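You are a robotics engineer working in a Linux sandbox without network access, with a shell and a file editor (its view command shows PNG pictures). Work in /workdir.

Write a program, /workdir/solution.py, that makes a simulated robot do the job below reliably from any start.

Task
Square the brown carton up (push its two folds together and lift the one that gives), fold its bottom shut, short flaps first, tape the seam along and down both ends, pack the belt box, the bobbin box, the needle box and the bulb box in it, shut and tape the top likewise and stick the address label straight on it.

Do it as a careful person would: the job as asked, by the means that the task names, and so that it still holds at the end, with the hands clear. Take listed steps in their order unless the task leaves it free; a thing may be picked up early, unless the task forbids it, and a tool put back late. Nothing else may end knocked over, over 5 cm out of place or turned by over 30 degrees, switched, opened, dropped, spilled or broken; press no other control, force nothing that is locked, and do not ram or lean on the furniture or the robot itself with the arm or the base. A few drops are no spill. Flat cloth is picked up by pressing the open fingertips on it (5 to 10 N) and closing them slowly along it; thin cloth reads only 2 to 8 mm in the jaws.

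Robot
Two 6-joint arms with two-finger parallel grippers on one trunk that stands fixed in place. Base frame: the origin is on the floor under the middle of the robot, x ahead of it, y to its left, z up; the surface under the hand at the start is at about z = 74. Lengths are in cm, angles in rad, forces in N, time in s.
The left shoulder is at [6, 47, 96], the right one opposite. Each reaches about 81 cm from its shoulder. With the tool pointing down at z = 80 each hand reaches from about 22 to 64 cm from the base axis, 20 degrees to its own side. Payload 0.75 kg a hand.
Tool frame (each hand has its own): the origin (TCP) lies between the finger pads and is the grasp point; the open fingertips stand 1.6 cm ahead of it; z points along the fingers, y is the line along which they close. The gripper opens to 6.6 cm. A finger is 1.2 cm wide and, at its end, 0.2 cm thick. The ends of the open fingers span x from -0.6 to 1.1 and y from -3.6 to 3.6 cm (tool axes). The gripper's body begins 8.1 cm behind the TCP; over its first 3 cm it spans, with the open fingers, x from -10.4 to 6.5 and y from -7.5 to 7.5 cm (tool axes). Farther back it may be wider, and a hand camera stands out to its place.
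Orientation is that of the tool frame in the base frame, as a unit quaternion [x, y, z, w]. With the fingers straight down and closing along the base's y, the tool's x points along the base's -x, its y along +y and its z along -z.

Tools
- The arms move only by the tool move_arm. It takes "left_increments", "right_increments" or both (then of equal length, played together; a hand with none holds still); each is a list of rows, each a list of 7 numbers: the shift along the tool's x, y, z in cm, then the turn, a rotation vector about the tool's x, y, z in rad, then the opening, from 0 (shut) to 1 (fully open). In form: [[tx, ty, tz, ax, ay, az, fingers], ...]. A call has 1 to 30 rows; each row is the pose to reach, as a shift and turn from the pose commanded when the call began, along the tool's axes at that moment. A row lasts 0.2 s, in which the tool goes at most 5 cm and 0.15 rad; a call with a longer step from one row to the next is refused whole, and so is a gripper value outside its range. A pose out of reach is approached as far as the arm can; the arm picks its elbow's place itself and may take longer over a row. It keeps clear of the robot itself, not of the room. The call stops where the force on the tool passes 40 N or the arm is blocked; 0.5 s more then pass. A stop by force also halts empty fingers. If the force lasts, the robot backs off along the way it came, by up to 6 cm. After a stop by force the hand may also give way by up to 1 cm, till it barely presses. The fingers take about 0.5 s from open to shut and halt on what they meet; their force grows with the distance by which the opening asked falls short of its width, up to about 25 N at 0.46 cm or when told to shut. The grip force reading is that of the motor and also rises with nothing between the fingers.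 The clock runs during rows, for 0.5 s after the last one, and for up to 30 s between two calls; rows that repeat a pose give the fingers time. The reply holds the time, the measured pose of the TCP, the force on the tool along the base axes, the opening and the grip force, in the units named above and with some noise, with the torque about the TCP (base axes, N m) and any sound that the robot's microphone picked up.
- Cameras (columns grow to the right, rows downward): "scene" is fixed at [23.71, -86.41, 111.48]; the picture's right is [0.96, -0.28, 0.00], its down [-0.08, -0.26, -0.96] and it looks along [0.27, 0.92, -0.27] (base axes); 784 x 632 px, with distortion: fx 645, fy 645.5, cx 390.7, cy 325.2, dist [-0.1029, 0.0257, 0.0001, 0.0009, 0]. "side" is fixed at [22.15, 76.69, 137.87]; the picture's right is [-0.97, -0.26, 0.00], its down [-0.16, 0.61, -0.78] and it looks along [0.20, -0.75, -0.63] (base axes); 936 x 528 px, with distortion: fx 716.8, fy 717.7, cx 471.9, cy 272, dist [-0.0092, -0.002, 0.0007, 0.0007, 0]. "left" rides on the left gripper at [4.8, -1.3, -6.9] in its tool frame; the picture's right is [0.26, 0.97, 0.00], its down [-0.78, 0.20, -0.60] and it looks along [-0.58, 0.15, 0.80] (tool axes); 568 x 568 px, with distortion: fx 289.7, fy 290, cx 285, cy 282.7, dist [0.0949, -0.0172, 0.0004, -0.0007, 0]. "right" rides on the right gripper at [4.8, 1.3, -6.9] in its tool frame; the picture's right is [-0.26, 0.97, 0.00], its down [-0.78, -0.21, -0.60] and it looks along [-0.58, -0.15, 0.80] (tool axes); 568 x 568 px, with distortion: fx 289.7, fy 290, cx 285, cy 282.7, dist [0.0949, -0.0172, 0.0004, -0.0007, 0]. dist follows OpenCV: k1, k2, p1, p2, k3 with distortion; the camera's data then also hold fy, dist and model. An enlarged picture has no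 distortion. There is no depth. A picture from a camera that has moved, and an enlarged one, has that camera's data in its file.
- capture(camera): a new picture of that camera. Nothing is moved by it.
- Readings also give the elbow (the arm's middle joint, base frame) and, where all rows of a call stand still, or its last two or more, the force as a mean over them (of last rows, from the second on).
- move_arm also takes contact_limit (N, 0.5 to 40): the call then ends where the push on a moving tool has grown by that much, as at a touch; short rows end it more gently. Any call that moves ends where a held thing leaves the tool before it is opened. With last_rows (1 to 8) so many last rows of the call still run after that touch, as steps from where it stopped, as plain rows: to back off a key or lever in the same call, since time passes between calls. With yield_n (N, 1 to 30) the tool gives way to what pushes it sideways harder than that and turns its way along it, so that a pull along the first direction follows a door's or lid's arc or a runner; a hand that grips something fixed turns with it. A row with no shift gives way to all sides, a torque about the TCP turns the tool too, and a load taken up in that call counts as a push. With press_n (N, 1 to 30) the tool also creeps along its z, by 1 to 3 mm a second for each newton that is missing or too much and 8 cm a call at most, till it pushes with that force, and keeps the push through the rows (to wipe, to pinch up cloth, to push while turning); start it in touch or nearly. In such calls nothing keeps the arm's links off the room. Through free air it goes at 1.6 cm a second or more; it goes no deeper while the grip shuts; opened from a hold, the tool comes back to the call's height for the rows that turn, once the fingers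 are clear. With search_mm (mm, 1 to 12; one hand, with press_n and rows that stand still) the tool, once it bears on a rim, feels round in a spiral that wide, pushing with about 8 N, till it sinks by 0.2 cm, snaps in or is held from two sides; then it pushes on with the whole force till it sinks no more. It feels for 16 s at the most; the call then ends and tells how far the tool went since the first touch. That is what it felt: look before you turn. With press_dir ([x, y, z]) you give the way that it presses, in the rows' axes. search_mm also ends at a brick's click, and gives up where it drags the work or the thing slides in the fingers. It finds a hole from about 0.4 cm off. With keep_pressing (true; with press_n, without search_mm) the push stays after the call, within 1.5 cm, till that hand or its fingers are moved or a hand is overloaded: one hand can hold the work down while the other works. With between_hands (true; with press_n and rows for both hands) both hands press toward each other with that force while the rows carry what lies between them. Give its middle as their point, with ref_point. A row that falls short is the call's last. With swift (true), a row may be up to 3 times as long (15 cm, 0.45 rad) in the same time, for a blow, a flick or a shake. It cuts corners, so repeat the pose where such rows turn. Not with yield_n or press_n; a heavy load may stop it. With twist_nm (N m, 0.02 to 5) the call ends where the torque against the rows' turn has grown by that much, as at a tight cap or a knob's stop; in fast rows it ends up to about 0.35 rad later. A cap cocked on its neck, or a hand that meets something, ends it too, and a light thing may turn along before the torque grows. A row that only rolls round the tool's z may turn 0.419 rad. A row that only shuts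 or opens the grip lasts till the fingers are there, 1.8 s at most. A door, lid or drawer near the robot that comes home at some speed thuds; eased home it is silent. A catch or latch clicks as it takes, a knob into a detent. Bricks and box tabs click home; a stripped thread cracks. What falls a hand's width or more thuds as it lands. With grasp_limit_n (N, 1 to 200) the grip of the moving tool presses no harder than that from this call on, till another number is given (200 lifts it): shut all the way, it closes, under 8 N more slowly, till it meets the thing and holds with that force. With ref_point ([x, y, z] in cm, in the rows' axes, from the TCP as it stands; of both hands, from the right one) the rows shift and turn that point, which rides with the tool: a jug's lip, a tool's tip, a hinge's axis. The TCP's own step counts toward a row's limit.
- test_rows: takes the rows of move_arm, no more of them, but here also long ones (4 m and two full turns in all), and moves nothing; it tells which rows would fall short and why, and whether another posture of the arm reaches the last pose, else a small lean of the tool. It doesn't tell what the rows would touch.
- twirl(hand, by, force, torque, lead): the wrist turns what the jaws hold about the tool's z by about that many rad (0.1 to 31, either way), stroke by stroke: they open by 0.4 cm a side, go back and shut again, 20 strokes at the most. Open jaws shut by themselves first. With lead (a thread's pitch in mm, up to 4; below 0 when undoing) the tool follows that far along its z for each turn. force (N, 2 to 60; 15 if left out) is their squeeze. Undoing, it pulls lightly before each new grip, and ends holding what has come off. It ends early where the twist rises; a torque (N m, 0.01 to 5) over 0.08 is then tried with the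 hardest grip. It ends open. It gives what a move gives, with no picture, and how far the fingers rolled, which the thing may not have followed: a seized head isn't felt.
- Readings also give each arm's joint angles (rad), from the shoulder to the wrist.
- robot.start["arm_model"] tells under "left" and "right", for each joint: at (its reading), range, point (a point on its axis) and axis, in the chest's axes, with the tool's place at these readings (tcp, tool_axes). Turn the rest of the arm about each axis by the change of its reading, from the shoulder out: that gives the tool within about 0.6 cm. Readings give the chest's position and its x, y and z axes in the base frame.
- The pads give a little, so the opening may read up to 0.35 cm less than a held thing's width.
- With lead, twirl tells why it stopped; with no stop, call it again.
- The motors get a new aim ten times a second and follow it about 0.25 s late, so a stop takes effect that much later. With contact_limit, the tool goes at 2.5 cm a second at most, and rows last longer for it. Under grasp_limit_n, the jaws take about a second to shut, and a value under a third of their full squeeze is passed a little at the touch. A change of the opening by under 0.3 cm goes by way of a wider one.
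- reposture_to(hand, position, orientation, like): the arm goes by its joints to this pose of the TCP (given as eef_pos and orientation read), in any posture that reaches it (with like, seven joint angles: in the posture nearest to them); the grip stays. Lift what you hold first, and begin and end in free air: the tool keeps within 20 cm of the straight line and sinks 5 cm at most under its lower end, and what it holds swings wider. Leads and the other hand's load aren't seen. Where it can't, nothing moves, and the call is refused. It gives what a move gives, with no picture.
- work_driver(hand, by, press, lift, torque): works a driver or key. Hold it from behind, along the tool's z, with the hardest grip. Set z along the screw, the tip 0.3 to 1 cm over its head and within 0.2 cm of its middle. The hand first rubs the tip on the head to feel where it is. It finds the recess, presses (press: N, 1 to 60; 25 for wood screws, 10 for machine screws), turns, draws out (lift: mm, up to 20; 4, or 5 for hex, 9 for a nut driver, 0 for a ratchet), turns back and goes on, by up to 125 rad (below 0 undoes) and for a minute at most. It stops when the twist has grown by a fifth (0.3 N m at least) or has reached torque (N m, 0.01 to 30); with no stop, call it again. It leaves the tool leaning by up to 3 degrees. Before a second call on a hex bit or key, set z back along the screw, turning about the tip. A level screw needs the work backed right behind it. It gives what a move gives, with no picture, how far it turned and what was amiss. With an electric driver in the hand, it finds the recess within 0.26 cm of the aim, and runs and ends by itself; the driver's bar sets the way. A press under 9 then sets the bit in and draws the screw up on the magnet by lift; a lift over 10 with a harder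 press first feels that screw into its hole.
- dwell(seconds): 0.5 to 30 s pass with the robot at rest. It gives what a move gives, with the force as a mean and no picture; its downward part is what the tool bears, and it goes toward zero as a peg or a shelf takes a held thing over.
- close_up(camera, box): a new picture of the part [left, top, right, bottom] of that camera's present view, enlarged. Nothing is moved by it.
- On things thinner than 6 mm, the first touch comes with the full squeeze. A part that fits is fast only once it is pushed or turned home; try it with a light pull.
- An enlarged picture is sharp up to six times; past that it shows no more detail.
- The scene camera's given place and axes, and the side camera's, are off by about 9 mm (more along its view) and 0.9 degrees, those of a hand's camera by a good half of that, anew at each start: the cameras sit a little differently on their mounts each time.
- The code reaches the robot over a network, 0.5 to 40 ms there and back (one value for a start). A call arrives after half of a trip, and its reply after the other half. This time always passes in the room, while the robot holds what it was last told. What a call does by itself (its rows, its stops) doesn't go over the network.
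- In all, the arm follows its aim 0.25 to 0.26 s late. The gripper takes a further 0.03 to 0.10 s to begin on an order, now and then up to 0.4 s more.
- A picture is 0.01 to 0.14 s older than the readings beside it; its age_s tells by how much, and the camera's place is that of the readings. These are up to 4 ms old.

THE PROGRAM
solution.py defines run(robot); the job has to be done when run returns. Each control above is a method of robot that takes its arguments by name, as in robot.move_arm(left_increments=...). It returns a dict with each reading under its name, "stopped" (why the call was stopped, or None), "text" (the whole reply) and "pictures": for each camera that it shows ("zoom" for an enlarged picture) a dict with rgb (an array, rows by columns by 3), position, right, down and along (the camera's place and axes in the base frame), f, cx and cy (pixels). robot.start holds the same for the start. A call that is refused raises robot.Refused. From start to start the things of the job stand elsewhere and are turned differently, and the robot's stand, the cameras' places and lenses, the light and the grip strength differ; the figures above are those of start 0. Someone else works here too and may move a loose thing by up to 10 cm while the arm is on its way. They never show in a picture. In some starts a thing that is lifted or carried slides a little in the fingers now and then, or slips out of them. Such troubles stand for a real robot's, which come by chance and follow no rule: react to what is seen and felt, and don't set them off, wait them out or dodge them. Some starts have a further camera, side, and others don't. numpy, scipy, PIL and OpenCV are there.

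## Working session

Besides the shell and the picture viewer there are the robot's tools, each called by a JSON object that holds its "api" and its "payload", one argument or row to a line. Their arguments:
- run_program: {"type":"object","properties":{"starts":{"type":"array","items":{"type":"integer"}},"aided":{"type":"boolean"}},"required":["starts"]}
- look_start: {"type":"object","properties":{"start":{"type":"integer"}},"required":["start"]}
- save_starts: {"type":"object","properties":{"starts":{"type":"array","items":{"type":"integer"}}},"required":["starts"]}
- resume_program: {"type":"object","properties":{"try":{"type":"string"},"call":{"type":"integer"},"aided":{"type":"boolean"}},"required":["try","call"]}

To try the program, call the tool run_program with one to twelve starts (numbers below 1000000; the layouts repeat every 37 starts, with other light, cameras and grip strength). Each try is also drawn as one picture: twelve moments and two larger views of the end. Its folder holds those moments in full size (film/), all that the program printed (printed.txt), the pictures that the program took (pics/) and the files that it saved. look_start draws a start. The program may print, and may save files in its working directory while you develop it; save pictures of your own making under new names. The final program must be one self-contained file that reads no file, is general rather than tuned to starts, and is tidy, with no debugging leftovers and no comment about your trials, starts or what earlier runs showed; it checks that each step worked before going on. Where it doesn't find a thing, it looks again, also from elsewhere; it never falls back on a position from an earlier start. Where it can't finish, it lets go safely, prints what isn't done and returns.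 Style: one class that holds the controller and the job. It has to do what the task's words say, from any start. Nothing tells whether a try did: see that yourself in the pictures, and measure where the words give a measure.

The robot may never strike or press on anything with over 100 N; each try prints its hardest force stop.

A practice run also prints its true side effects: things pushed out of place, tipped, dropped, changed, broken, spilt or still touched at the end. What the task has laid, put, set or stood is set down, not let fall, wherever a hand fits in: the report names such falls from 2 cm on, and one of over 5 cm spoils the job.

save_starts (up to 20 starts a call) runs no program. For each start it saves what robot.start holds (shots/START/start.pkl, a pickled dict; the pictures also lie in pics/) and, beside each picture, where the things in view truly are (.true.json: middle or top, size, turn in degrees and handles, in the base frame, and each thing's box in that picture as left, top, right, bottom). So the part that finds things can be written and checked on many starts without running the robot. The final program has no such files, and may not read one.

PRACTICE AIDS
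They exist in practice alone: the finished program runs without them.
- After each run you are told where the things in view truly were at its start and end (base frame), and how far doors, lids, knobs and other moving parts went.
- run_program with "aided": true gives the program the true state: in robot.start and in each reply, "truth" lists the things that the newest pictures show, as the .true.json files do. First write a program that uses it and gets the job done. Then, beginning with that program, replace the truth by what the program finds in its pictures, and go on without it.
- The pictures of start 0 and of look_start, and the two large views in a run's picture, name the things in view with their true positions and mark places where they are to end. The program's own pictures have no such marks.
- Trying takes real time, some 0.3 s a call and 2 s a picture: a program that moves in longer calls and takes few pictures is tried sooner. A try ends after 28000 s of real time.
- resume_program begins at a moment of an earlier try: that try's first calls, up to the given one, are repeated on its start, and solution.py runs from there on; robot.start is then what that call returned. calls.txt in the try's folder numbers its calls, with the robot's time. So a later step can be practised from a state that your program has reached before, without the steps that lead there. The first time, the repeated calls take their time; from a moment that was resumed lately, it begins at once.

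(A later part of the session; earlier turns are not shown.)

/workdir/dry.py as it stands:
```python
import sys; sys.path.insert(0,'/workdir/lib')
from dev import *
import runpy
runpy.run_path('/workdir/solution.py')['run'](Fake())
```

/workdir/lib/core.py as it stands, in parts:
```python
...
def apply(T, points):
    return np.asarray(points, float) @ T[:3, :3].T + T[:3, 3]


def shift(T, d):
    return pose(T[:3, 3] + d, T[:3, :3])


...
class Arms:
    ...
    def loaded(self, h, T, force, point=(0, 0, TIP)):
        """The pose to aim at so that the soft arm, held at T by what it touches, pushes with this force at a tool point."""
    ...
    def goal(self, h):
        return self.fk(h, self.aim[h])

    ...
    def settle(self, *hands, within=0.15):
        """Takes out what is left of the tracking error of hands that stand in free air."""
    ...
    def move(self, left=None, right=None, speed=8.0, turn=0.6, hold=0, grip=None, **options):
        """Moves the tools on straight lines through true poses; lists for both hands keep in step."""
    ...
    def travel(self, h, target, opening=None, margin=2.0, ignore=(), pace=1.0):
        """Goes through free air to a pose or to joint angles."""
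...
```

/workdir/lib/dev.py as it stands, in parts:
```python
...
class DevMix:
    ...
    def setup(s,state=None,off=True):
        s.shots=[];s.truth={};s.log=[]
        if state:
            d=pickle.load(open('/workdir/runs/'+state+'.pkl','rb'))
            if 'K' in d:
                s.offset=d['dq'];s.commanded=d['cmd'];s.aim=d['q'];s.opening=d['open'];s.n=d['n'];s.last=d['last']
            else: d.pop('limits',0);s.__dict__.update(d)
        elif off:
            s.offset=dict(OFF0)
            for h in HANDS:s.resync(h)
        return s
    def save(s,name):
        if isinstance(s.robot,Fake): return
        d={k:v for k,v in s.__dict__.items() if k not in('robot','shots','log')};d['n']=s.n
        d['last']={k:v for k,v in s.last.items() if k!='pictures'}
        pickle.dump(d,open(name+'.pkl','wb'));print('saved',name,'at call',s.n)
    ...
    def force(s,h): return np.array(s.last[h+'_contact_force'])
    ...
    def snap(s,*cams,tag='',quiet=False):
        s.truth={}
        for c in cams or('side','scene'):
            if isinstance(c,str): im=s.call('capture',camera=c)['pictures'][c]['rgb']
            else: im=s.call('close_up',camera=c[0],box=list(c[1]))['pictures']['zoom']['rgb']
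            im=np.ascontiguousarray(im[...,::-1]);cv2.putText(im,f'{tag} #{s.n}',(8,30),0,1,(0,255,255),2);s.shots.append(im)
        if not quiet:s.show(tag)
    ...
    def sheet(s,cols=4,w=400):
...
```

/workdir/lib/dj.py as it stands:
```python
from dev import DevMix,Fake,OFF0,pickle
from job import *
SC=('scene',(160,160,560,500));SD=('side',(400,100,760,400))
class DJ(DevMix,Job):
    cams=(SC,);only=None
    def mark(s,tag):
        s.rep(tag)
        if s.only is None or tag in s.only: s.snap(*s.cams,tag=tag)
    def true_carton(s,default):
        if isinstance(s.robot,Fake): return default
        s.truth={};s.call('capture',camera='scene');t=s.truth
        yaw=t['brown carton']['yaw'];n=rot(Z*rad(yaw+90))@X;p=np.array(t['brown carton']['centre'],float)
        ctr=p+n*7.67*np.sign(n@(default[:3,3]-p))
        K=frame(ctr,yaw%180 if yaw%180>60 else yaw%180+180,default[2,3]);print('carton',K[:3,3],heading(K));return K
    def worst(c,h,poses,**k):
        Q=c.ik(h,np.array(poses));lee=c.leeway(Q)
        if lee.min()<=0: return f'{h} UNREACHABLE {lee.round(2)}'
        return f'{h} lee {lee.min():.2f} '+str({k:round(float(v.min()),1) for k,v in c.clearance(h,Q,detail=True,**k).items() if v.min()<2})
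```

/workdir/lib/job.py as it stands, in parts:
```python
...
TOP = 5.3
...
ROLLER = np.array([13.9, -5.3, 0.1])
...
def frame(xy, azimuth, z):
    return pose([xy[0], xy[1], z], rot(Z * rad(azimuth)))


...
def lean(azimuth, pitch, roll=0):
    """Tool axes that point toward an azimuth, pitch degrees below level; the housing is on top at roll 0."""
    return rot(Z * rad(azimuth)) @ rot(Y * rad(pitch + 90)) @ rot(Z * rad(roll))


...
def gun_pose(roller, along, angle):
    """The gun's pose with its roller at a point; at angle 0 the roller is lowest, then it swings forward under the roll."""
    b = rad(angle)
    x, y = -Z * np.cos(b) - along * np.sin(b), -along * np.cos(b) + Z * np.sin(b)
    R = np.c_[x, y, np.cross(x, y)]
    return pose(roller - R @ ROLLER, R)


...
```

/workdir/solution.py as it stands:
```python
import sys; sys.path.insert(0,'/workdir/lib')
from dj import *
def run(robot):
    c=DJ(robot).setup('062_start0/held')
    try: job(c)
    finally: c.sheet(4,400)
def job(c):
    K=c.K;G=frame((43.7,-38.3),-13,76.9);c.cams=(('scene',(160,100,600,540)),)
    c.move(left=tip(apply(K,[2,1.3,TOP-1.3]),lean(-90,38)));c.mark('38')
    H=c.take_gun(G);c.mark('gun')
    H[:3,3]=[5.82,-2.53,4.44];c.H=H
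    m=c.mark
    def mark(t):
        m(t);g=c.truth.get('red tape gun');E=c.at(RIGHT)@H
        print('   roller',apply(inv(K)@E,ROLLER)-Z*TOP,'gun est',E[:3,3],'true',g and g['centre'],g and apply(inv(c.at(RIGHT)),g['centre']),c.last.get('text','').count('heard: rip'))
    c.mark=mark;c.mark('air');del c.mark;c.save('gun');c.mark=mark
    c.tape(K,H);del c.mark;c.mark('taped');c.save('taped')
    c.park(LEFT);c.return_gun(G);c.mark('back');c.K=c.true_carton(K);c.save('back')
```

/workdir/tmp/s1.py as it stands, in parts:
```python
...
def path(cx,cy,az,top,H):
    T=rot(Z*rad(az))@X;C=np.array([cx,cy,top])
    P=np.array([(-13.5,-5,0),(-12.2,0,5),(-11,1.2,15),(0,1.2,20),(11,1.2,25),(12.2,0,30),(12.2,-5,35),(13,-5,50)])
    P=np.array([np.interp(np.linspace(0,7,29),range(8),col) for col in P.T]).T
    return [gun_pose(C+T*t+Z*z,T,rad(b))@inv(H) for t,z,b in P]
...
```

```bash
cd /workdir; sed -i "s/if 'K' in d:/if 'dq' in d:/" lib/dev.py; python dry.py 2>&1 | grep -v roller | cut -c1-330
```

```text
38 l q[ 0.8  0.7  1.4  1.3  0.6 -1.7] {'carton short wall 1': 2.0, 'carton short flap 1': -0.1, 'carton long wall -1': 0.2, 'carton long flap -1': 0.1, 'carton long flap 1': 0.5} r q[ 0.5  0.2  2.1  1.2  0.8 -2. ] {}
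gun l q[ 0.8  0.7  1.4  1.3  0.6 -1.7] {'carton short wall 1': 2.0, 'carton short flap 1': -0.1, 'carton long wall -1': 0.2, 'carton long flap -1': 0.1, 'carton long flap 1': 0.5} r q[ 0.3 -0.1  2.  -0.   1.2 -2.6] {}
air l q[ 0.8  0.7  1.4  1.3  0.6 -1.7] {'carton short wall 1': 2.0, 'carton short flap 1': -0.1, 'carton long wall -1': 0.2, 'carton long flap -1': 0.1, 'carton long flap 1': 0.5} r q[ 0.3 -0.1  2.  -0.   1.2 -2.6] {}
wall l q[ 0.8  0.7  1.4  1.3  0.6 -1.7] {'carton short wall 1': 2.0, 'carton short flap 1': -0.1, 'carton long wall -1': 0.2, 'carton long flap -1': 0.1, 'carton long flap 1': 0.5} r q[ 0.6  0.4  1.3  0.5  0.8 -0.8] {'carton short wall -1': -2.7, 'carton short flap -1': -2.1, 'carton long flap -1': -1.7, 'carton long flap 1': -1
edge l q[ 0.8  0.7  1.4  1.3  0.6 -1.7] {'carton short wall 1': 2.0, 'carton short flap 1': -0.1, 'carton long wall -1': 0.2, 'carton long flap -1': 0.1, 'carton long flap 1': 0.5, 'arm': 1.2} r q[ 0.8  0.2  1.5  0.   0.7 -0.4] {'carton short flap -1': -0.6, 'carton long flap -1': -1.0, 'carton long flap 1': -1.0, 'arm': 1.2}
top l q[ 0.7  0.8  1.5  1.5  0.8 -2. ] {'carton long wall -1': -0.1, 'carton long flap -1': 0.4} r q[ 1.6  0.4  1.5 -1.1  1.   0.7] {'carton short wall 1': -0.9, 'carton short flap 1': -1.1, 'carton long flap -1': -1.5, 'carton long flap 1': -1.5}
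down l q[ 0.7  0.8  1.5  1.5  0.8 -2. ] {'carton long wall -1': -0.1, 'carton long flap -1': 0.4} r q[ 1.6  0.6  1.6 -1.4  1.1  0.9] {'carton short wall 1': -2.4, 'carton short flap 1': -1.4, 'carton long flap -1': -1.0, 'carton long flap 1': -0.7}
cut l q[ 0.7  0.8  1.5  1.5  0.8 -2. ] {'carton long wall -1': -0.1, 'carton long flap -1': 0.4} r q[ 1.6  0.4  1.6 -1.   0.9  0.8] {'table': 1.4, 'platform': 1.7}
taped l q[ 0.7  0.7  1.5  1.4  0.8 -1.9] {} r q[ 1.6  0.3  1.2 -0.8  1.1  0.4] {}
back l q[ 0.6 -0.2  1.9  0.1  1.1 -0.2] {} r q[ 0.3  0.1  2.2 -0.   0.8 -2.6] {}
```

{"api": "resume_program", "payload": {
  "try": "062_start0",
  "call": 295,
  "aided": true
}}

```text
start 0: the program ran to its end; ended at 587 s after 38 calls; force stops 0; side effects: needle box was let fall 2 cm into its place; picture: runs/063_start0/film.png
truly, at the start (base frame, cm): brown carton middle [46.5, 1.4, 74.2], turned -87.0 degrees; belt box middle [52.2, 27.6, 75.9], turned -84.0 degrees; brown carton inside top [42.0, 1.1, 81.8], turned -87.0 degrees; bobbin box middle [43.8, 26.5, 75.8], turned -89.0 degrees; needle box middle [33.5, 30.6, 75.6], turned 2.0 degrees; bulb box middle [34.1, 22.1, 76.1], turned 7.0 degrees; address label middle [67.2, -27.2, 81.5], turned -101.0 degrees; brown carton back bottom flap middle [38.5, -14.1, 75.1], turned to 0.0 degrees (shut 90.0, open 0.0); brown carton right bottom flap middle [39.0, -17.6, 74.4], turned to -0.0 degrees (shut 90.0, open 0.0); brown carton back wall middle [47.3, -13.6, 75.1], turned to 178.0 degrees (shut 90.0, open 0.0); brown carton front bottom flap middle [37.6, 0.9, 74.2], turned to 0.0 degrees (shut 90.0, open 0.0); brown carton right wall middle [47.5, -17.1, 74.4], turned to 2.0 degrees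 (shut 90.0, open 0.0); brown carton left bottom flap middle [37.8, 4.4, 74.8], turned to 0.0 degrees (shut 90.0, open 0.0); order tray middle [42.3, 26.9, 74.6], turned -86.0 degrees; brown carton left wall middle [46.3, 4.9, 74.8], turned to 2.0 degrees (shut 90.0, open 0.0); brown carton back top flap middle [56.2, -13.1, 75.1], turned to 0.0 degrees (shut 90.0, open 0.0)
truly, at the end (base frame, cm): brown carton middle [37.7, -13.3, 79.2], turned 153.0 degrees; belt box middle [41.0, -7.7, 75.8], turned -118.0 degrees; brown carton inside top [41.2, -6.4, 74.8], turned 153.0 degrees; bobbin box middle [47.2, -10.5, 76.1], turned -113.0 degrees; needle box middle [34.7, -5.6, 75.9], turned -118.0 degrees; bulb box middle [40.9, -6.9, 79.0], turned -122.0 degrees; address label middle [67.2, -27.2, 81.5], turned -101.0 degrees; red tape gun middle [45.5, -38.4, 76.9], turned -12.0 degrees; brown carton front top flap middle [39.4, -9.9, 84.4], turned to 88.0 degrees (shut 90.0, open 0.0); brown carton left top flap middle [47.4, -9.7, 83.9], turned to 90.0 degrees (shut 90.0, open 0.0); brown carton left wall middle [50.9, -11.3, 79.2], turned to 87.6 degrees (shut 90.0, open 0.0); brown carton front bottom flap middle [39.4, -9.9, 74.2], turned to 90.0 degrees (shut 90.0, open 0.0); folded blue t-shirt middle [42.9, -66.5, 77.1], turned -89.0 degrees; folded blue t-shirt middle [43.9, -66.1, 75.0], turned -91.0 degrees; order tray middle [42.2, 27.0, 74.6], turned -86.0 degrees; brown carton left bottom flap middle [47.4, -9.7, 74.5], turned to 89.7 degrees (shut 90.0, open 0.0)
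truly, parts that move: brown carton back bottom flap turns from 90 (shut) to 0 (open) degrees: 0 at the start, 0 to 90.1 on the way, 90 at the end; brown carton right bottom flap turns from 90 (shut) to 0 (open) degrees: -0 at the start, -0 to 89.8 on the way, 89.7 at the end; brown carton back wall turns from 90 (shut) to 0 (open) degrees: 178 at the start, 92.4 to 178 on the way, 92.4 at the end; brown carton front bottom flap turns from 90 (shut) to 0 (open) degrees: 0 at the start, 0 to 90 on the way, 90 at the end; brown carton right wall turns from 90 (shut) to 0 (open) degrees: 2 at the start, 2 to 87.6 on the way, 87.6 at the end; brown carton left bottom flap turns from 90 (shut) to 0 (open) degrees: 0 at the start, 0 to 89.8 on the way, 89.7 at the end; brown carton left wall turns from 90 (shut) to 0 (open) degrees: 2 at the start, 2 to 87.6 on the way, 87.6 at the end; brown carton back top flap turns from 90 (shut) to 0 (open) degrees: 0 at the start, -36 to 90.3 on the way, 90.3 at the end
6] [ 4.92 -2.29  4.35] 0
   ! 311 ['heard: rip']
edge #311 l: tip [39.4 -7.1 85.6] err [ 0.6 -0.3  2.3] F [1. 1. 4.] g 0.0 r: tip [ 45.4  -5.7 105.8] err [-0.2  0.   1.2] F [10.  9.  1.] g 2.17
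   T edge carton[37.7, -13.4, 79.2]y154.0t90 bbf:89.9 btf:88.6 fbf:89.9 ftf:89.4 ltf:89.7 rtf:89.7 rw:87.6 pe gun[47.4, -8.8, 100.9]y-31.0t88
   roller [-6.05 -0.52  1.23] gun est [ 47.94  -9.58 100.64] true [47.4, -8.8, 100.9] [ 5.17 -1.8   4.4 ] 1
   ! 313 ['heard: snap, rip']
   ! 314 ['heard: rip']
   joint miss right [ 1.23  0.16  1.64 -0.76  0.71  0.35] [ 1.57  0.37  1.53 -1.1   1.04  0.65]
   ! 315 ['heard: snap, rip']
top #315 l: tip [45.3 -2.  85.7] err [ 0.6 -0.5  2.3] F [-5.  2.  9.] g 0.0 r: tip [ 22.2   5.7 102.1] err [-0.2  0.1  1.4] F [  2. -11.  -2.] g 2.17
   T top carton[37.7, -13.3, 79.3]y153.0t90 bbf:90 btf:88.4 ftf:88 lbf:89.7 ltf:89.6 lw:87.6 rtf:89.7 pe gun[25.6, 1.3, 99.2]y-27.0t88
   roller [10.4  -0.67  1.29] gun est [26.56  0.89 99.51] true [25.6, 1.3, 99.2] [ 5.53 -1.57  4.02] 0
   ! 317 ['heard: snap, rip, rip']
down #317 l: tip [45.3 -2.  85.6] err [ 0.6 -0.4  2.3] F [-3.  2. 10.] g 0.0 r: tip [21.   7.4 94.1] err [-0.4  1.3  3. ] F [ 1.  5. 10.] g 2.58
   T down carton[37.7, -13.3, 79.2]y153.0t90 bbf:90 btf:89.8 ftf:88 lbf:89.7 ltf:89.7 lw:87.6 rtf:89.7 pe gun[25.0, 2.7, 94.2]y-29.0t78
   roller [ 7.69 -2.51 -2.14] gun est [26.01  2.62 93.5 ] true [25.0, 2.7, 94.2] [ 5.26 -2.73  3.36] 0
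   ! 319 ['heard: rip, rip, rip']
cut #319 l: tip [45.3 -2.  85.6] err [ 0.6 -0.4  2.3] F [-3.  1. 11.] g 0.0 r: tip [19.1  8.2 99.2] err [-0.3  1.1  3.9] F [ 1. -1.  2.] g 2.58
   T cut carton[37.7, -13.3, 79.2]y153.0t90 bbf:90 btf:90.3 ftf:88.1 lbf:89.7 ltf:90.2 lw:87.6 rtf:90 pe gun[21.6, 3.3, 94.3]y-36.0t81
   roller [18.03 -2.75 -3.88] gun est [23.09  4.1  95.27] true [21.6, 3.3, 94.3] [ 6.98 -1.17  3.66] 1
   ! 321 ['heard: snap']
taped #322 l: tip [44.6 -1.4 89.4] err [-0.1  0.2  0.1] F [ 1. -2. -6.] g 0.0 r: tip [ 18.8   7.1 109.7] err [-0.6  0.1  0.5] F [ 0.  3. -8.] g 1.94
   T taped carton[37.7, -13.3, 79.2]y153.0t90 bbf:90 btf:90.3 ftf:88 ltf:90 lw:87.6 rtf:90 rw:87.6 pe gun[20.4, 2.0, 105.0]y-40.0t87
saved taped at call 323
back #331 l: tip [ 35.7  26.3 103.1] err [-0.4  0.3  0.1] F [ 2. -2.  0.] g 6.61 r: tip [ 37.8 -38.3  85.3] err [0.5 0.5 0.7] F [ 0.  0. -5.] g 5.28
   T back carton[37.7, -13.3, 79.2]y153.0t90 fbf:90 ftf:88 lbf:89.7 ltf:90 lw:87.6 pe gun[45.5, -38.4, 76.9]y-12.0t0
carton [41.18 -6.47 79.3 ] 153.0
saved back at call 333
```

View /workdir/tmp/m.png

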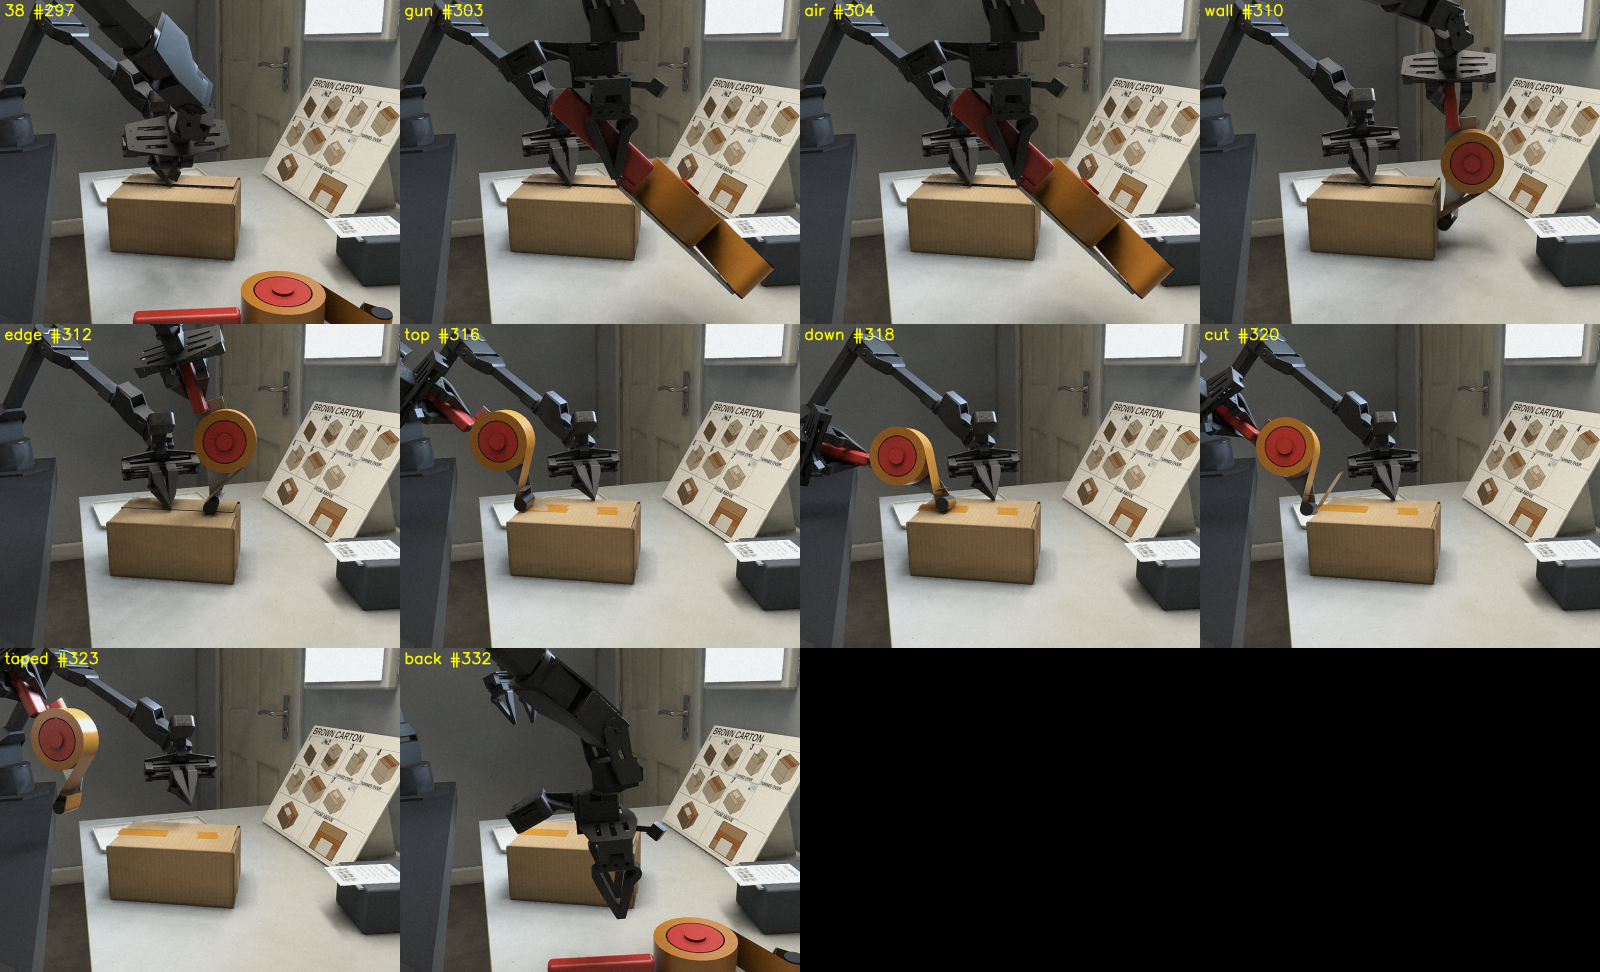

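```bash
cd /workdir; cut -c1-250 runs/063_start0/printed.txt | head -24
```

```text
38 #296 l: tip [39.6 -7.1 85.5] err [ 0.8 -0.2  2.2] F [ 1. -1.  2.] g 0.0 r: tip [ 37.  -14.9  90.6] err [-0.   0.1  0. ] F [ 7.  6. -5.] g 0.0
   T 38 carton[37.8, -13.4, 79.3]y154.0t90 bbf:89.9 btf:86.7 fbf:89.9 ftf:90.3 ltf:90 rbf:89.7 rtf:90 rw:87.6
gun #302 l: tip [39.5 -7.1 85.6] err [ 0.7 -0.3  2.2] F [1. 0. 3.] g 0.0 r: tip [ 37.  -39.2  96.3] err [-0.2 -0.4 -0.3] F [  1.   1. -10.] g 2.17
   T gun carton[37.8, -13.4, 79.2]y154.0t90 bbf:89.9 btf:86 fbf:89.9 ftf:89.7 ltf:89.7 rtf:89.7 rw:87.6 pe gun[43.4, -38.1, 94.2]y-13.0t44
air #303 l: tip [39.5 -7.1 85.6] err [ 0.7 -0.3  2.2] F [1. 0. 3.] g 0.0 r: tip [ 37.  -39.2  96.3] err [-0.2 -0.4 -0.3] F [  1.   1. -10.] g 2.17
   T air carton[37.8, -13.4, 79.2]y154.0t90 bbf:89.9 btf:86 fbf:89.9 ftf:89.7 ltf:89.7 rtf:89.7 rw:87.6 pe gun[43.4, -38.1, 94.2]y-13.0t44
   roller [-26.41  30.64  -0.93] gun est [ 43.34 -38.13  93.63] true [43.4, -38.1, 94.2] [ 5.9  -2.56  3.87] 0
saved gun at call 304
wall #309 l: tip [39.5 -7.1 85.6] err [ 0.7 -0.2  2.3] F [1. 1. 3.] g 0.0 r: tip [ 53.9 -10.4  98.8] err [ 0.9 -1.1  0.4] F [18.  6. -4.] g 2.24
   T wall carton[37.8, -13.4, 79.2]y154.0t90 bbf:89.9 btf:85.7 fbf:89.9 ftf:89.4 ltf:89.7 rtf:89.6 rw:87.6 pe gun[55.2, -13.2, 93.6]y-50.0t87
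   roller [-10.95   0.44  -5.71] gun est [ 55.15 -13.87  92.95] true [55.2, -13.2, 93.6] [ 4.92 -2.29  4.35] 0
   ! 311 ['heard: rip']
edge #311 l: tip [39.4 -7.1 85.6] err [ 0.6 -0.3  2.3] F [1. 1. 4.] g 0.0 r: tip [ 45.4  -5.7 105.8] err [-0.2  0.   1.2] F [10.  9.  1.] g 2.17
   T edge carton[37.7, -13.4, 79.2]y154.0t90 bbf:89.9 btf:88.6 fbf:89.9 ftf:89.4 ltf:89.7 rtf:89.7 rw:87.6 pe gun[47.4, -8.8, 100.9]y-31.0t88
   roller [-6.05 -0.52  1.23] gun est [ 47.94  -9.58 100.64] true [47.4, -8.8, 100.9] [ 5.17 -1.8   4.4 ] 1
   ! 313 ['heard: snap, rip']
   ! 314 ['heard: rip']
   joint miss right [ 1.23  0.16  1.64 -0.76  0.71  0.35] [ 1.57  0.37  1.53 -1.1   1.04  0.65]
   ! 315 ['heard: snap, rip']
top #315 l: tip [45.3 -2.  85.7] err [ 0.6 -0.5  2.3] F [-5.  2.  9.] g 0.0 r: tip [ 22.2   5.7 102.1] err [-0.2  0.1  1.4] F [  2. -11.  -2.] g 2.17
   T top carton[37.7, -13.3, 79.3]y153.0t90 bbf:90 btf:88.4 ftf:88 lbf:89.7 ltf:89.6 lw:87.6 rtf:89.7 pe gun[25.6, 1.3, 99.2]y-27.0t88
   roller [10.4  -0.67  1.29] gun est [26.56  0.89 99.51] true [25.6, 1.3, 99.2] [ 5.53 -1.57  4.02] 0
   ! 317 ['heard: snap, rip, rip']
down #317 l: tip [45.3 -2.  85.6] err [ 0.6 -0.4  2.3] F [-3.  2. 10.] g 0.0 r: tip [21.   7.4 94.1] err [-0.4  1.3  3. ] F [ 1.  5. 10.] g 2.58
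```

```bash
cd /workdir; ls runs/063_start0/pics | grep png | tr '\n' ' '; python - <<'E'
import cv2,glob,numpy as np
f=sorted(glob.glob('runs/063_start0/pics/*zoom*.png'))
ims=[cv2.imread(x) for x in f];print([i.shape for i in ims])
o=[]
for k in(3,4,5,6,7,8):
    i=ims[k];h,w=i.shape[:2];o.append(cv2.resize(i[int(h*.42):int(h*.85),int(w*.18):int(w*.75)],(640,483),interpolation=cv2.INTER_CUBIC))
cv2.imwrite('tmp/m.png',np.vstack([np.hstack(o[:3]),np.hstack(o[3:])]))
E
sed -n 305,322p runs/063_start0/calls.txt | cut -c1-120
```

```text
356_scene.png 358_zoom.png 364_zoom.png 365_zoom.png 371_zoom.png 374_zoom.png 378_zoom.png 380_zoom.png 382_zoom.png 385_zoom.png 395_zoom.png 396_scene.png [(636, 784, 3), (636, 784, 3), (636, 784, 3), (636, 784, 3), (636, 784, 3), (636, 784, 3), (636, 784, 3), (636, 784, 3), (636, 784, 3), (636, 784, 3)]
305 535.6 s move_arm
306 536.4 s move_arm
307 537.1 s move_arm
308 537.9 s move_arm
309 540.9 s move_arm
310 540.9 s close_up
311 545.3 s move_arm
312 545.3 s close_up
313 547.7 s move_arm
314 551.8 s move_arm
315 555.8 s move_arm
316 555.8 s close_up
317 559.6 s move_arm
318 559.6 s close_up
319 564.0 s move_arm
320 564.0 s close_up
321 566.5 s move_arm
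322 567.9 s move_arm
```

View /workdir/tmp/m.png

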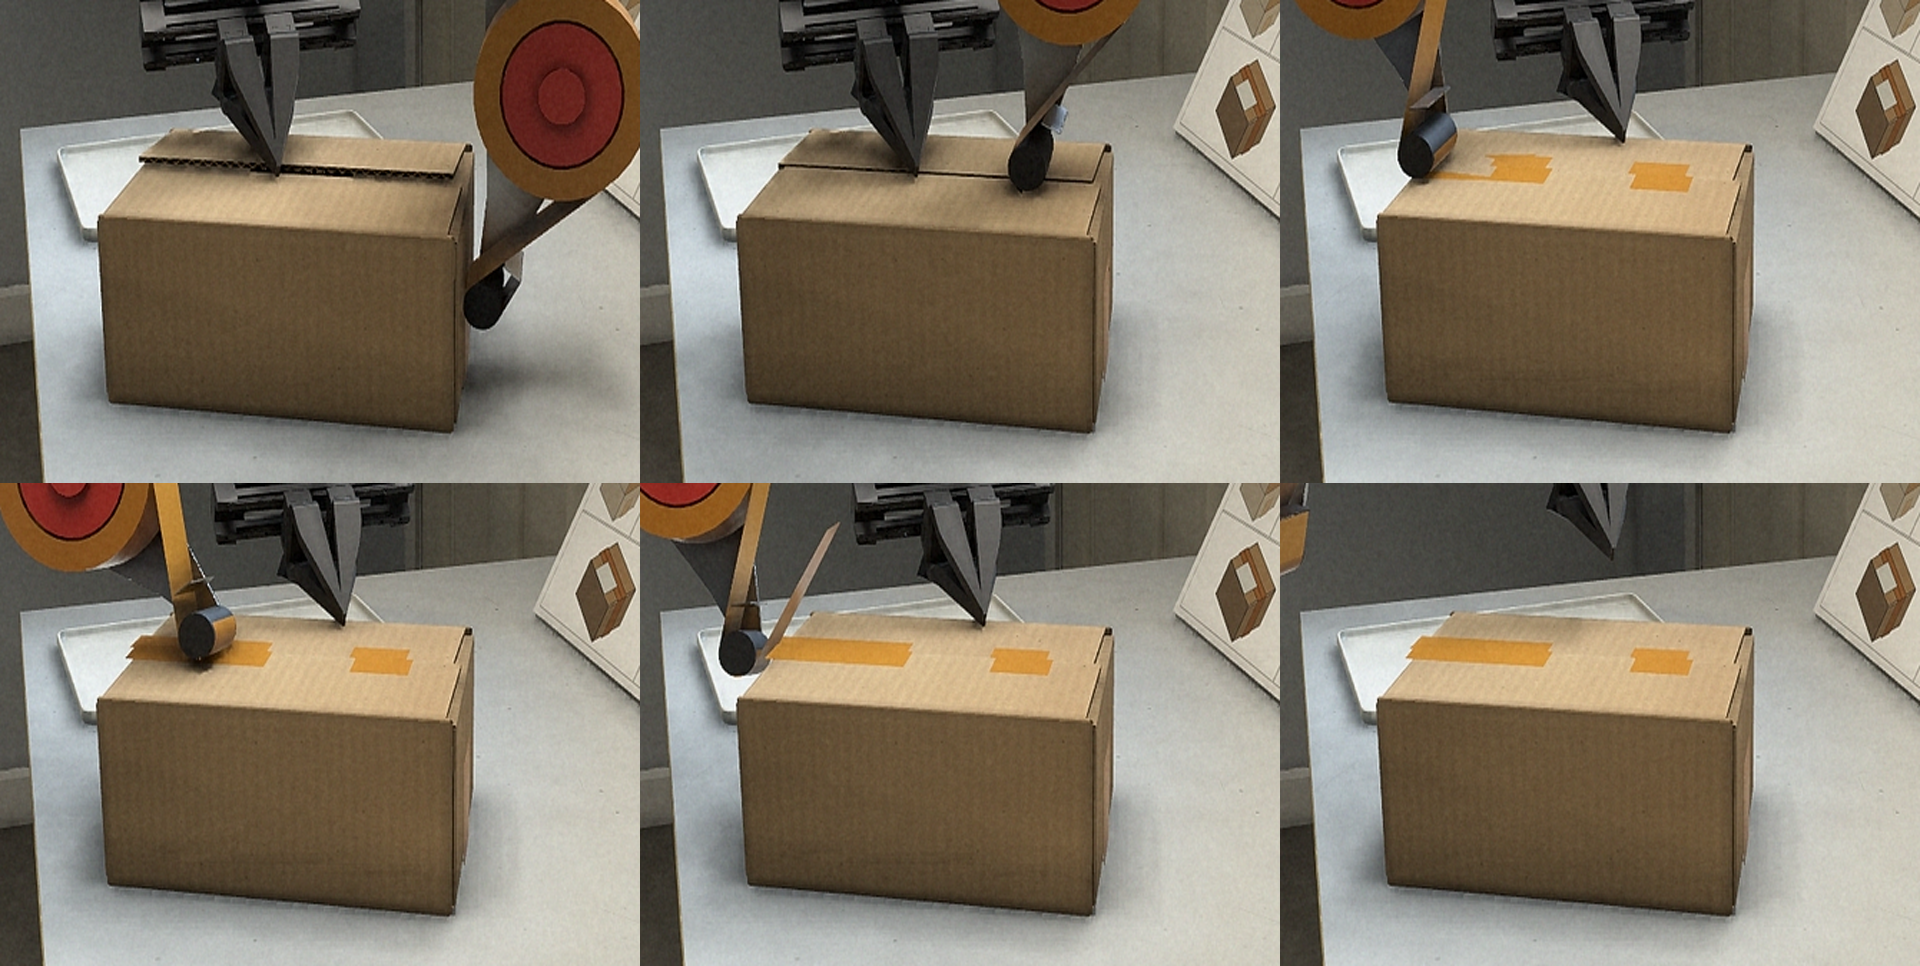

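```bash
cd /workdir
cat > solution.py <<'E'
import sys; sys.path.insert(0,'/workdir/lib')
from dj import *
def run(robot):
    c=DJ(robot).setup('063_start0/gun')
    try: job(c)
    finally: c.sheet(4,400)
def job(c):
    K=c.K;G=frame((43.7,-38.3),-13,76.9);c.cams=(('scene',(220,220,520,470)),)
    H=c.H;H[:3,3]=[5.5,-2.2,4.1];T=K[:3,0];top=apply(K,[0,0,TOP]);rp=apply(H,ROLLER)
    def W(t,z,b,ft=0,fz=0): return c.loaded(RIGHT,gun_pose(top+T*t+Z*z,T,b)@inv(H),T*ft-Z*fz,rp)
    def roll(*ps,tag=None,speed=4):
        c.move(right=[W(*p) for p in ps],speed=speed,hold=0)
        if isinstance(c.robot,Fake): print(ps[-1],'cmd roller',apply(inv(K)@c.goal(RIGHT)@H,ROLLER)-Z*TOP);return
        print(ps[-1],'roller',(apply(inv(K)@c.at(RIGHT)@H,ROLLER)-Z*TOP).round(1),'g',c.gap(RIGHT),'F',(c.force(RIGHT)@K[:3,:3]).round(0))
        if tag: c.snap(*c.cams,tag=tag,quiet=True);g=c.truth.get('red tape gun');print('      gun in tool',g and apply(inv(c.at(RIGHT)),g['centre']),g and g['tilt'],c.truth['brown carton']['centre'])
    hold=lambda p,pitch,f:c.loaded(LEFT,tip(apply(K,p),lean(-90,pitch)),-Z*f)
    c.move(left=hold([2,1.0,TOP+.5],34,12))
    c.travel(RIGHT,W(-16,-3,0),pace=.6,margin=1);c.settle(RIGHT);c.save('near')
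    roll((-14,-6,0),(-12.55,-6,0),tag='touch')
    for f in(4,6,8): roll((-12.55,-6,0,f))
    roll((-12.55,-3,0,8));roll((-12.55,-.5,0,8),tag='wall')
    roll((-12.4,.6,2,5),(-11,1.6,5,3,2),(-10.3,1.2,5,2,6));roll((-10,1.2,6,2,11),tag='edge')
    roll((-5,1.2,12,2,11),tag='-5');c.save('edge')
    c.move(left=[shift(tip(apply(K,[2,1,TOP]),lean(-90,34)),Z*2),hold([-1,-6,TOP+2],30,0),hold([-1,-6,TOP+.5],30,12)])
    for t in(-1,3,7,10.5): roll((t,1.2,np.interp(t,[-5,10.5],[12,42]),2,11))
    c.snap(*c.cams,tag='top');c.save('top')
    roll((11.5,1.2,45,2,3),(13.3,.8,50,2,1),(13.3,-1.3,58,0,1),tag='corner')
    roll((12.55,-1.5,60,-9,2));roll((12.55,-4,60,-9,2));roll((12.55,-6.5,60,-9,2),tag='down')
    roll((12.55,-6.5,50),(14,-7.5,30),(20,-7.5,30),tag='cut');roll((18,6,30),speed=8,tag='up');c.save('taped')
E
python dry.py
```

```text
(-12.55, -6, 0) cmd roller [-12.55   0.    -6.  ]
(-12.55, -6, 0, 4) cmd roller [-9.21 -0.65 -6.1 ]
(-12.55, -6, 0, 6) cmd roller [-7.53 -0.92 -6.12]
(-12.55, -6, 0, 8) cmd roller [-5.86 -1.15 -6.11]
(-12.55, -3, 0, 8) cmd roller [-5.86 -1.26 -3.02]
(-12.55, -0.5, 0, 8) cmd roller [-5.86 -1.34 -0.45]
(-10.3, 1.2, 5, 2, 6) cmd roller [-8.35  0.75 -0.61]
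(-10, 1.2, 6, 2, 11) cmd roller [-7.73  1.74 -2.02]
(-5, 1.2, 12, 2, 11) cmd roller [-2.47  1.99 -2.1 ]
(-1, 1.2, np.float64(19.741935483870968), 2, 11) cmd roller [ 1.63  2.05 -2.22]
(3, 1.2, np.float64(27.483870967741936), 2, 11) cmd roller [ 5.77  1.81 -2.28]
(7, 1.2, np.float64(35.225806451612904), 2, 11) cmd roller [10.04  1.67 -2.48]
(10.5, 1.2, np.float64(42.0), 2, 11) cmd roller [13.65  1.65 -2.76]
(13.3, -1.3, 58, 0, 1) cmd roller [13.44  0.14 -1.71]
(12.55, -1.5, 60, -9, 2) cmd roller [ 7.97  1.29 -1.05]
(12.55, -4, 60, -9, 2) cmd roller [ 7.95  1.34 -3.59]
(12.55, -6.5, 60, -9, 2) cmd roller [ 7.92  1.4  -6.13]
(20, -7.5, 30) cmd roller [20.   0.  -7.5]
(18, 6, 30) cmd roller [18. -0.  6.]
```

```bash
cd /workdir; sed -i 's/for f in(4,6,8)/for f in(3,4.5,6)/; s/-3,0,8))/-3,0,6))/; s/-.5,0,8)/-.5,0,6)/; s/(-12.4,.6,2,5),(-11,1.6,5,3,2),(-10.3,1.2,5,2,6)/(-12.4,.6,2,4),(-11,1.6,5,2,2),(-10.3,1.2,5,1,5)/; s/,2,11)/,1.5,8)/g; s/-9,2)/-7,1)/g' solution.py; python dry.py | head -4
```

```text
(-12.55, -6, 0) cmd roller [-12.55   0.    -6.  ]
(-12.55, -6, 0, 3) cmd roller [-10.04  -0.5   -6.09]
(-12.55, -6, 0, 4.5) cmd roller [-8.79 -0.72 -6.11]
(-12.55, -6, 0, 6) cmd roller [-7.53 -0.92 -6.12]
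```

{"api": "resume_program", "payload": {
  "try": "063_start0",
  "call": 304,
  "aided": true
}}

```text
start 0: the program ran to its end; ended at 577 s after 32 calls; force stops 0; side effects: pk carton back top is still touched; pk carton front top is still touched; pk gun is still touched; picture: runs/064_start0/film.png
truly, at the start (base frame, cm): brown carton middle [46.5, 1.4, 74.2], turned -87.0 degrees; belt box middle [52.2, 27.6, 75.9], turned -84.0 degrees; brown carton inside top [42.0, 1.1, 81.8], turned -87.0 degrees; bobbin box middle [43.8, 26.5, 75.8], turned -89.0 degrees; needle box middle [33.5, 30.6, 75.6], turned 2.0 degrees; bulb box middle [34.1, 22.1, 76.1], turned 7.0 degrees; address label middle [67.2, -27.2, 81.5], turned -101.0 degrees; brown carton back bottom flap middle [38.5, -14.1, 75.1], turned to 0.0 degrees (shut 90.0, open 0.0); brown carton right bottom flap middle [39.0, -17.6, 74.4], turned to -0.0 degrees (shut 90.0, open 0.0); brown carton back wall middle [47.3, -13.6, 75.1], turned to 178.0 degrees (shut 90.0, open 0.0); brown carton front bottom flap middle [37.6, 0.9, 74.2], turned to 0.0 degrees (shut 90.0, open 0.0); brown carton right wall middle [47.5, -17.1, 74.4], turned to 2.0 degrees (shut 90.0, open 0.0); brown carton left bottom flap middle [37.8, 4.4, 74.8], turned to 0.0 degrees (shut 90.0, open 0.0); order tray middle [42.3, 26.9, 74.6], turned -86.0 degrees; brown carton left wall middle [46.3, 4.9, 74.8], turned to 2.0 degrees (shut 90.0, open 0.0); brown carton back top flap middle [56.2, -13.1, 75.1], turned to 0.0 degrees (shut 90.0, open 0.0)
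truly, at the end (base frame, cm): brown carton middle [35.4, -0.7, 79.2], turned 129.0 degrees; brown carton inside top [41.3, 4.2, 74.8], turned 129.0 degrees; address label middle [67.2, -27.2, 81.5], turned -101.0 degrees; brown carton left top flap middle [45.7, -1.4, 83.9], turned to 90.0 degrees (shut 90.0, open 0.0); brown carton front top flap middle [38.4, 1.7, 84.3], turned to 90.3 degrees (shut 90.0, open 0.0); brown carton back top flap middle [44.0, 7.1, 84.6], turned to 85.3 degrees (shut 90.0, open 0.0); brown carton left wall middle [48.3, -4.2, 79.2], turned to 87.7 degrees (shut 90.0, open 0.0); red tape gun middle [22.1, 2.7, 102.7], turned -27.0 degrees; brown carton left bottom flap middle [45.7, -1.4, 74.5], turned to 89.7 degrees (shut 90.0, open 0.0); brown carton back wall middle [46.9, 9.5, 79.2], turned to 92.3 degrees (shut 90.0, open 0.0); brown carton right top flap middle [36.6, 10.2, 83.9], turned to 90.1 degrees (shut 90.0, open 0.0); brown carton front bottom flap middle [38.4, 1.7, 74.2], turned to 90.0 degrees (shut 90.0, open 0.0); brown carton back bottom flap middle [43.9, 7.1, 74.2], turned to 90.0 degrees (shut 90.0, open 0.0); brown carton right wall middle [34.0, 13.1, 79.2], turned to 87.7 degrees (shut 90.0, open 0.0); order tray middle [42.4, 28.3, 74.6], turned -88.0 degrees; label feeder middle [69.8, -27.7, 77.7], turned -101.0 degrees
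truly, parts that move: brown carton back bottom flap turns from 90 (shut) to 0 (open) degrees: 0 at the start, 0 to 90 on the way, 90 at the end; brown carton right bottom flap turns from 90 (shut) to 0 (open) degrees: -0 at the start, -0 to -0 on the way, -0 at the end; brown carton back wall turns from 90 (shut) to 0 (open) degrees: 178 at the start, 92.3 to 178 on the way, 92.3 at the end; brown carton front bottom flap turns from 90 (shut) to 0 (open) degrees: 0 at the start, 0 to 90 on the way, 90 at the end; brown carton right wall turns from 90 (shut) to 0 (open) degrees: 2 at the start, 2 to 87.7 on the way, 87.7 at the end; brown carton left bottom flap turns from 90 (shut) to 0 (open) degrees: 0 at the start, 0 to 89.7 on the way, 89.7 at the end; brown carton left wall turns from 90 (shut) to 0 (open) degrees: 2 at the start, 2 to 87.7 on the way, 87.7 at the end; brown carton back top flap turns from 90 (shut) to 0 (open) degrees: 0 at the start, 0 to 87.9 on the way, 85.3 at the end
saved near at call 307
(-12.55, -6, 0) roller [-12.4   0.3  -6.9] g 2.17 F [-12. -16.  -5.]
      gun in tool [ 4.91 -1.7   5.02] 88 [37.4, -12.8, 79.2]
(-12.55, -6, 0, 3) roller [-11.6   0.3  -6.8] g 2.17 F [-12. -12.  -3.]
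   ! 311 ['heard: rip']
(-12.55, -6, 0, 4.5) roller [-11.    0.4  -6.9] g 2.2 F [-7. -4. -5.]
(-12.55, -6, 0, 6) roller [-9.8  0.1 -6.9] g 2.32 F [-6. -2. -4.]
(-12.55, -3, 0, 6) roller [-9.6  0.  -4.1] g 2.32 F [ -6.  -2. -10.]
(-12.55, -0.5, 0, 6) roller [-9.6 -0.2 -1.3] g 2.32 F [-6. -1. -9.]
      gun in tool [ 4.82 -2.42  5.09] 88 [37.4, -12.8, 79.2]
(-10.3, 1.2, 5, 1, 5) roller [-9.9  1.2 -0.9] g 2.32 F [-10. -15.  -2.]
(-10, 1.2, 6, 1.5, 8) roller [-9.9  1.8 -1.7] g 2.32 F [-12. -16.  -2.]
      gun in tool [ 4.82 -2.22  5.02] 86 [37.4, -12.8, 79.2]
(-5, 1.2, 12, 1.5, 8) roller [-7.7  2.4 -1.3] g 2.58 F [-15. -15.  -4.]
      gun in tool [ 4.75 -3.05  4.79] 78 [37.3, -12.7, 79.2]
saved edge at call 320
   ! 322 ['heard: snap']
(-1, 1.2, np.float64(19.741935483870968), 1.5, 8) roller [-2.7  2.4 -1.3] g 2.28 F [-10. -14.  -2.]
(3, 1.2, np.float64(27.483870967741936), 1.5, 8) roller [ 1.7  1.6 -0.6] g 2.58 F [-5. -2.  3.]
(7, 1.2, np.float64(35.225806451612904), 1.5, 8) roller [ 9.5  1.  -1.3] g 2.2 F [-4.  8. -4.]
(10.5, 1.2, np.float64(42.0), 1.5, 8) roller [13.1  1.1 -1.6] g 2.2 F [-6. 11. -4.]
   T top carton[35.4, -0.7, 79.2]y129.0t90 bbf:90 btf:85.4 fbf:90 ftf:90.3 lbf:89.7 ltf:90 lw:87.7 rtf:90.1 rw:87.7 pe gun[24.6, 0.2, 95.4]y-38.0t85
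saved top at call 326
(13.3, -1.3, 58, 0, 1) roller [13.6 -0.1 -2. ] g 2.2 F [-7. 10. -3.]
      gun in tool [ 6.81 -0.7   4.48] 88 [35.4, -0.7, 79.2]
(12.55, -1.5, 60, -7, 1) roller [ 9.   0.8 -1.1] g 2.2 F [ 1.  0. -0.]
(12.55, -4, 60, -7, 1) roller [ 9.1  0.7 -3.7] g 2.2 F [ 2. -0. -0.]
(12.55, -6.5, 60, -7, 1) roller [ 9.   0.7 -6.2] g 2.2 F [ 1. -1. -0.]
      gun in tool [ 6.7  -0.67  4.57] 87 [35.4, -0.7, 79.2]
(20, -7.5, 30) roller [20.  -0.2 -7.4] g 2.2 F [-7. 11. -4.]
      gun in tool [ 6.69 -0.94  5.02] 90 [35.4, -0.7, 79.2]
(18, 6, 30) roller [18.2  0.2  5.3] g 2.2 F [  3.  -3. -10.]
      gun in tool [ 6.45 -0.75  5.07] 89 [35.4, -0.7, 79.2]
saved taped at call 336
```

View /workdir/tmp/m.png

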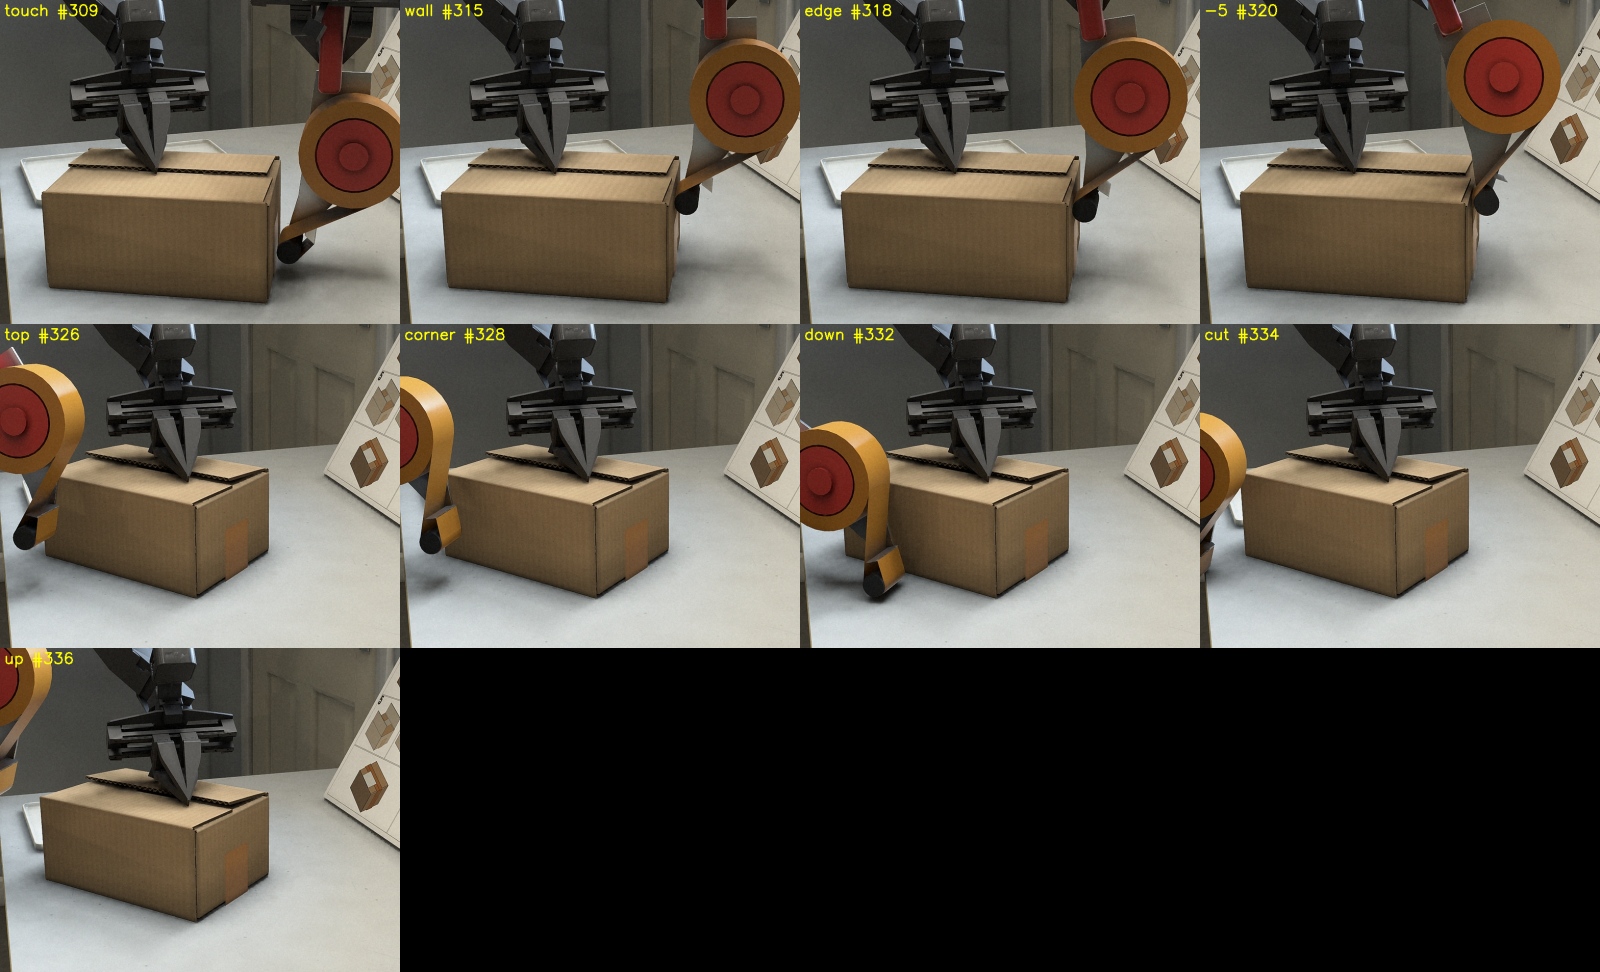

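```bash
cd /workdir; cut -c1-200 runs/064_start0/printed.txt | head -22
```

```text
saved near at call 307
(-12.55, -6, 0) roller [-12.4   0.3  -6.9] g 2.17 F [-12. -16.  -5.]
      gun in tool [ 4.91 -1.7   5.02] 88 [37.4, -12.8, 79.2]
(-12.55, -6, 0, 3) roller [-11.6   0.3  -6.8] g 2.17 F [-12. -12.  -3.]
   ! 311 ['heard: rip']
(-12.55, -6, 0, 4.5) roller [-11.    0.4  -6.9] g 2.2 F [-7. -4. -5.]
(-12.55, -6, 0, 6) roller [-9.8  0.1 -6.9] g 2.32 F [-6. -2. -4.]
(-12.55, -3, 0, 6) roller [-9.6  0.  -4.1] g 2.32 F [ -6.  -2. -10.]
(-12.55, -0.5, 0, 6) roller [-9.6 -0.2 -1.3] g 2.32 F [-6. -1. -9.]
      gun in tool [ 4.82 -2.42  5.09] 88 [37.4, -12.8, 79.2]
(-10.3, 1.2, 5, 1, 5) roller [-9.9  1.2 -0.9] g 2.32 F [-10. -15.  -2.]
(-10, 1.2, 6, 1.5, 8) roller [-9.9  1.8 -1.7] g 2.32 F [-12. -16.  -2.]
      gun in tool [ 4.82 -2.22  5.02] 86 [37.4, -12.8, 79.2]
(-5, 1.2, 12, 1.5, 8) roller [-7.7  2.4 -1.3] g 2.58 F [-15. -15.  -4.]
      gun in tool [ 4.75 -3.05  4.79] 78 [37.3, -12.7, 79.2]
saved edge at call 320
   ! 322 ['heard: snap']
(-1, 1.2, np.float64(19.741935483870968), 1.5, 8) roller [-2.7  2.4 -1.3] g 2.28 F [-10. -14.  -2.]
(3, 1.2, np.float64(27.483870967741936), 1.5, 8) roller [ 1.7  1.6 -0.6] g 2.58 F [-5. -2.  3.]
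(7, 1.2, np.float64(35.225806451612904), 1.5, 8) roller [ 9.5  1.  -1.3] g 2.2 F [-4.  8. -4.]
(10.5, 1.2, np.float64(42.0), 1.5, 8) roller [13.1  1.1 -1.6] g 2.2 F [-6. 11. -4.]
   T top carton[35.4, -0.7, 79.2]y129.0t90 bbf:90 btf:85.4 fbf:90 ftf:90.3 lbf:89.7 ltf:90 lw:87.7 rtf:90.1 rw:87.7 pe gun[24.6, 0.2, 95.4]y-38.0t85
```

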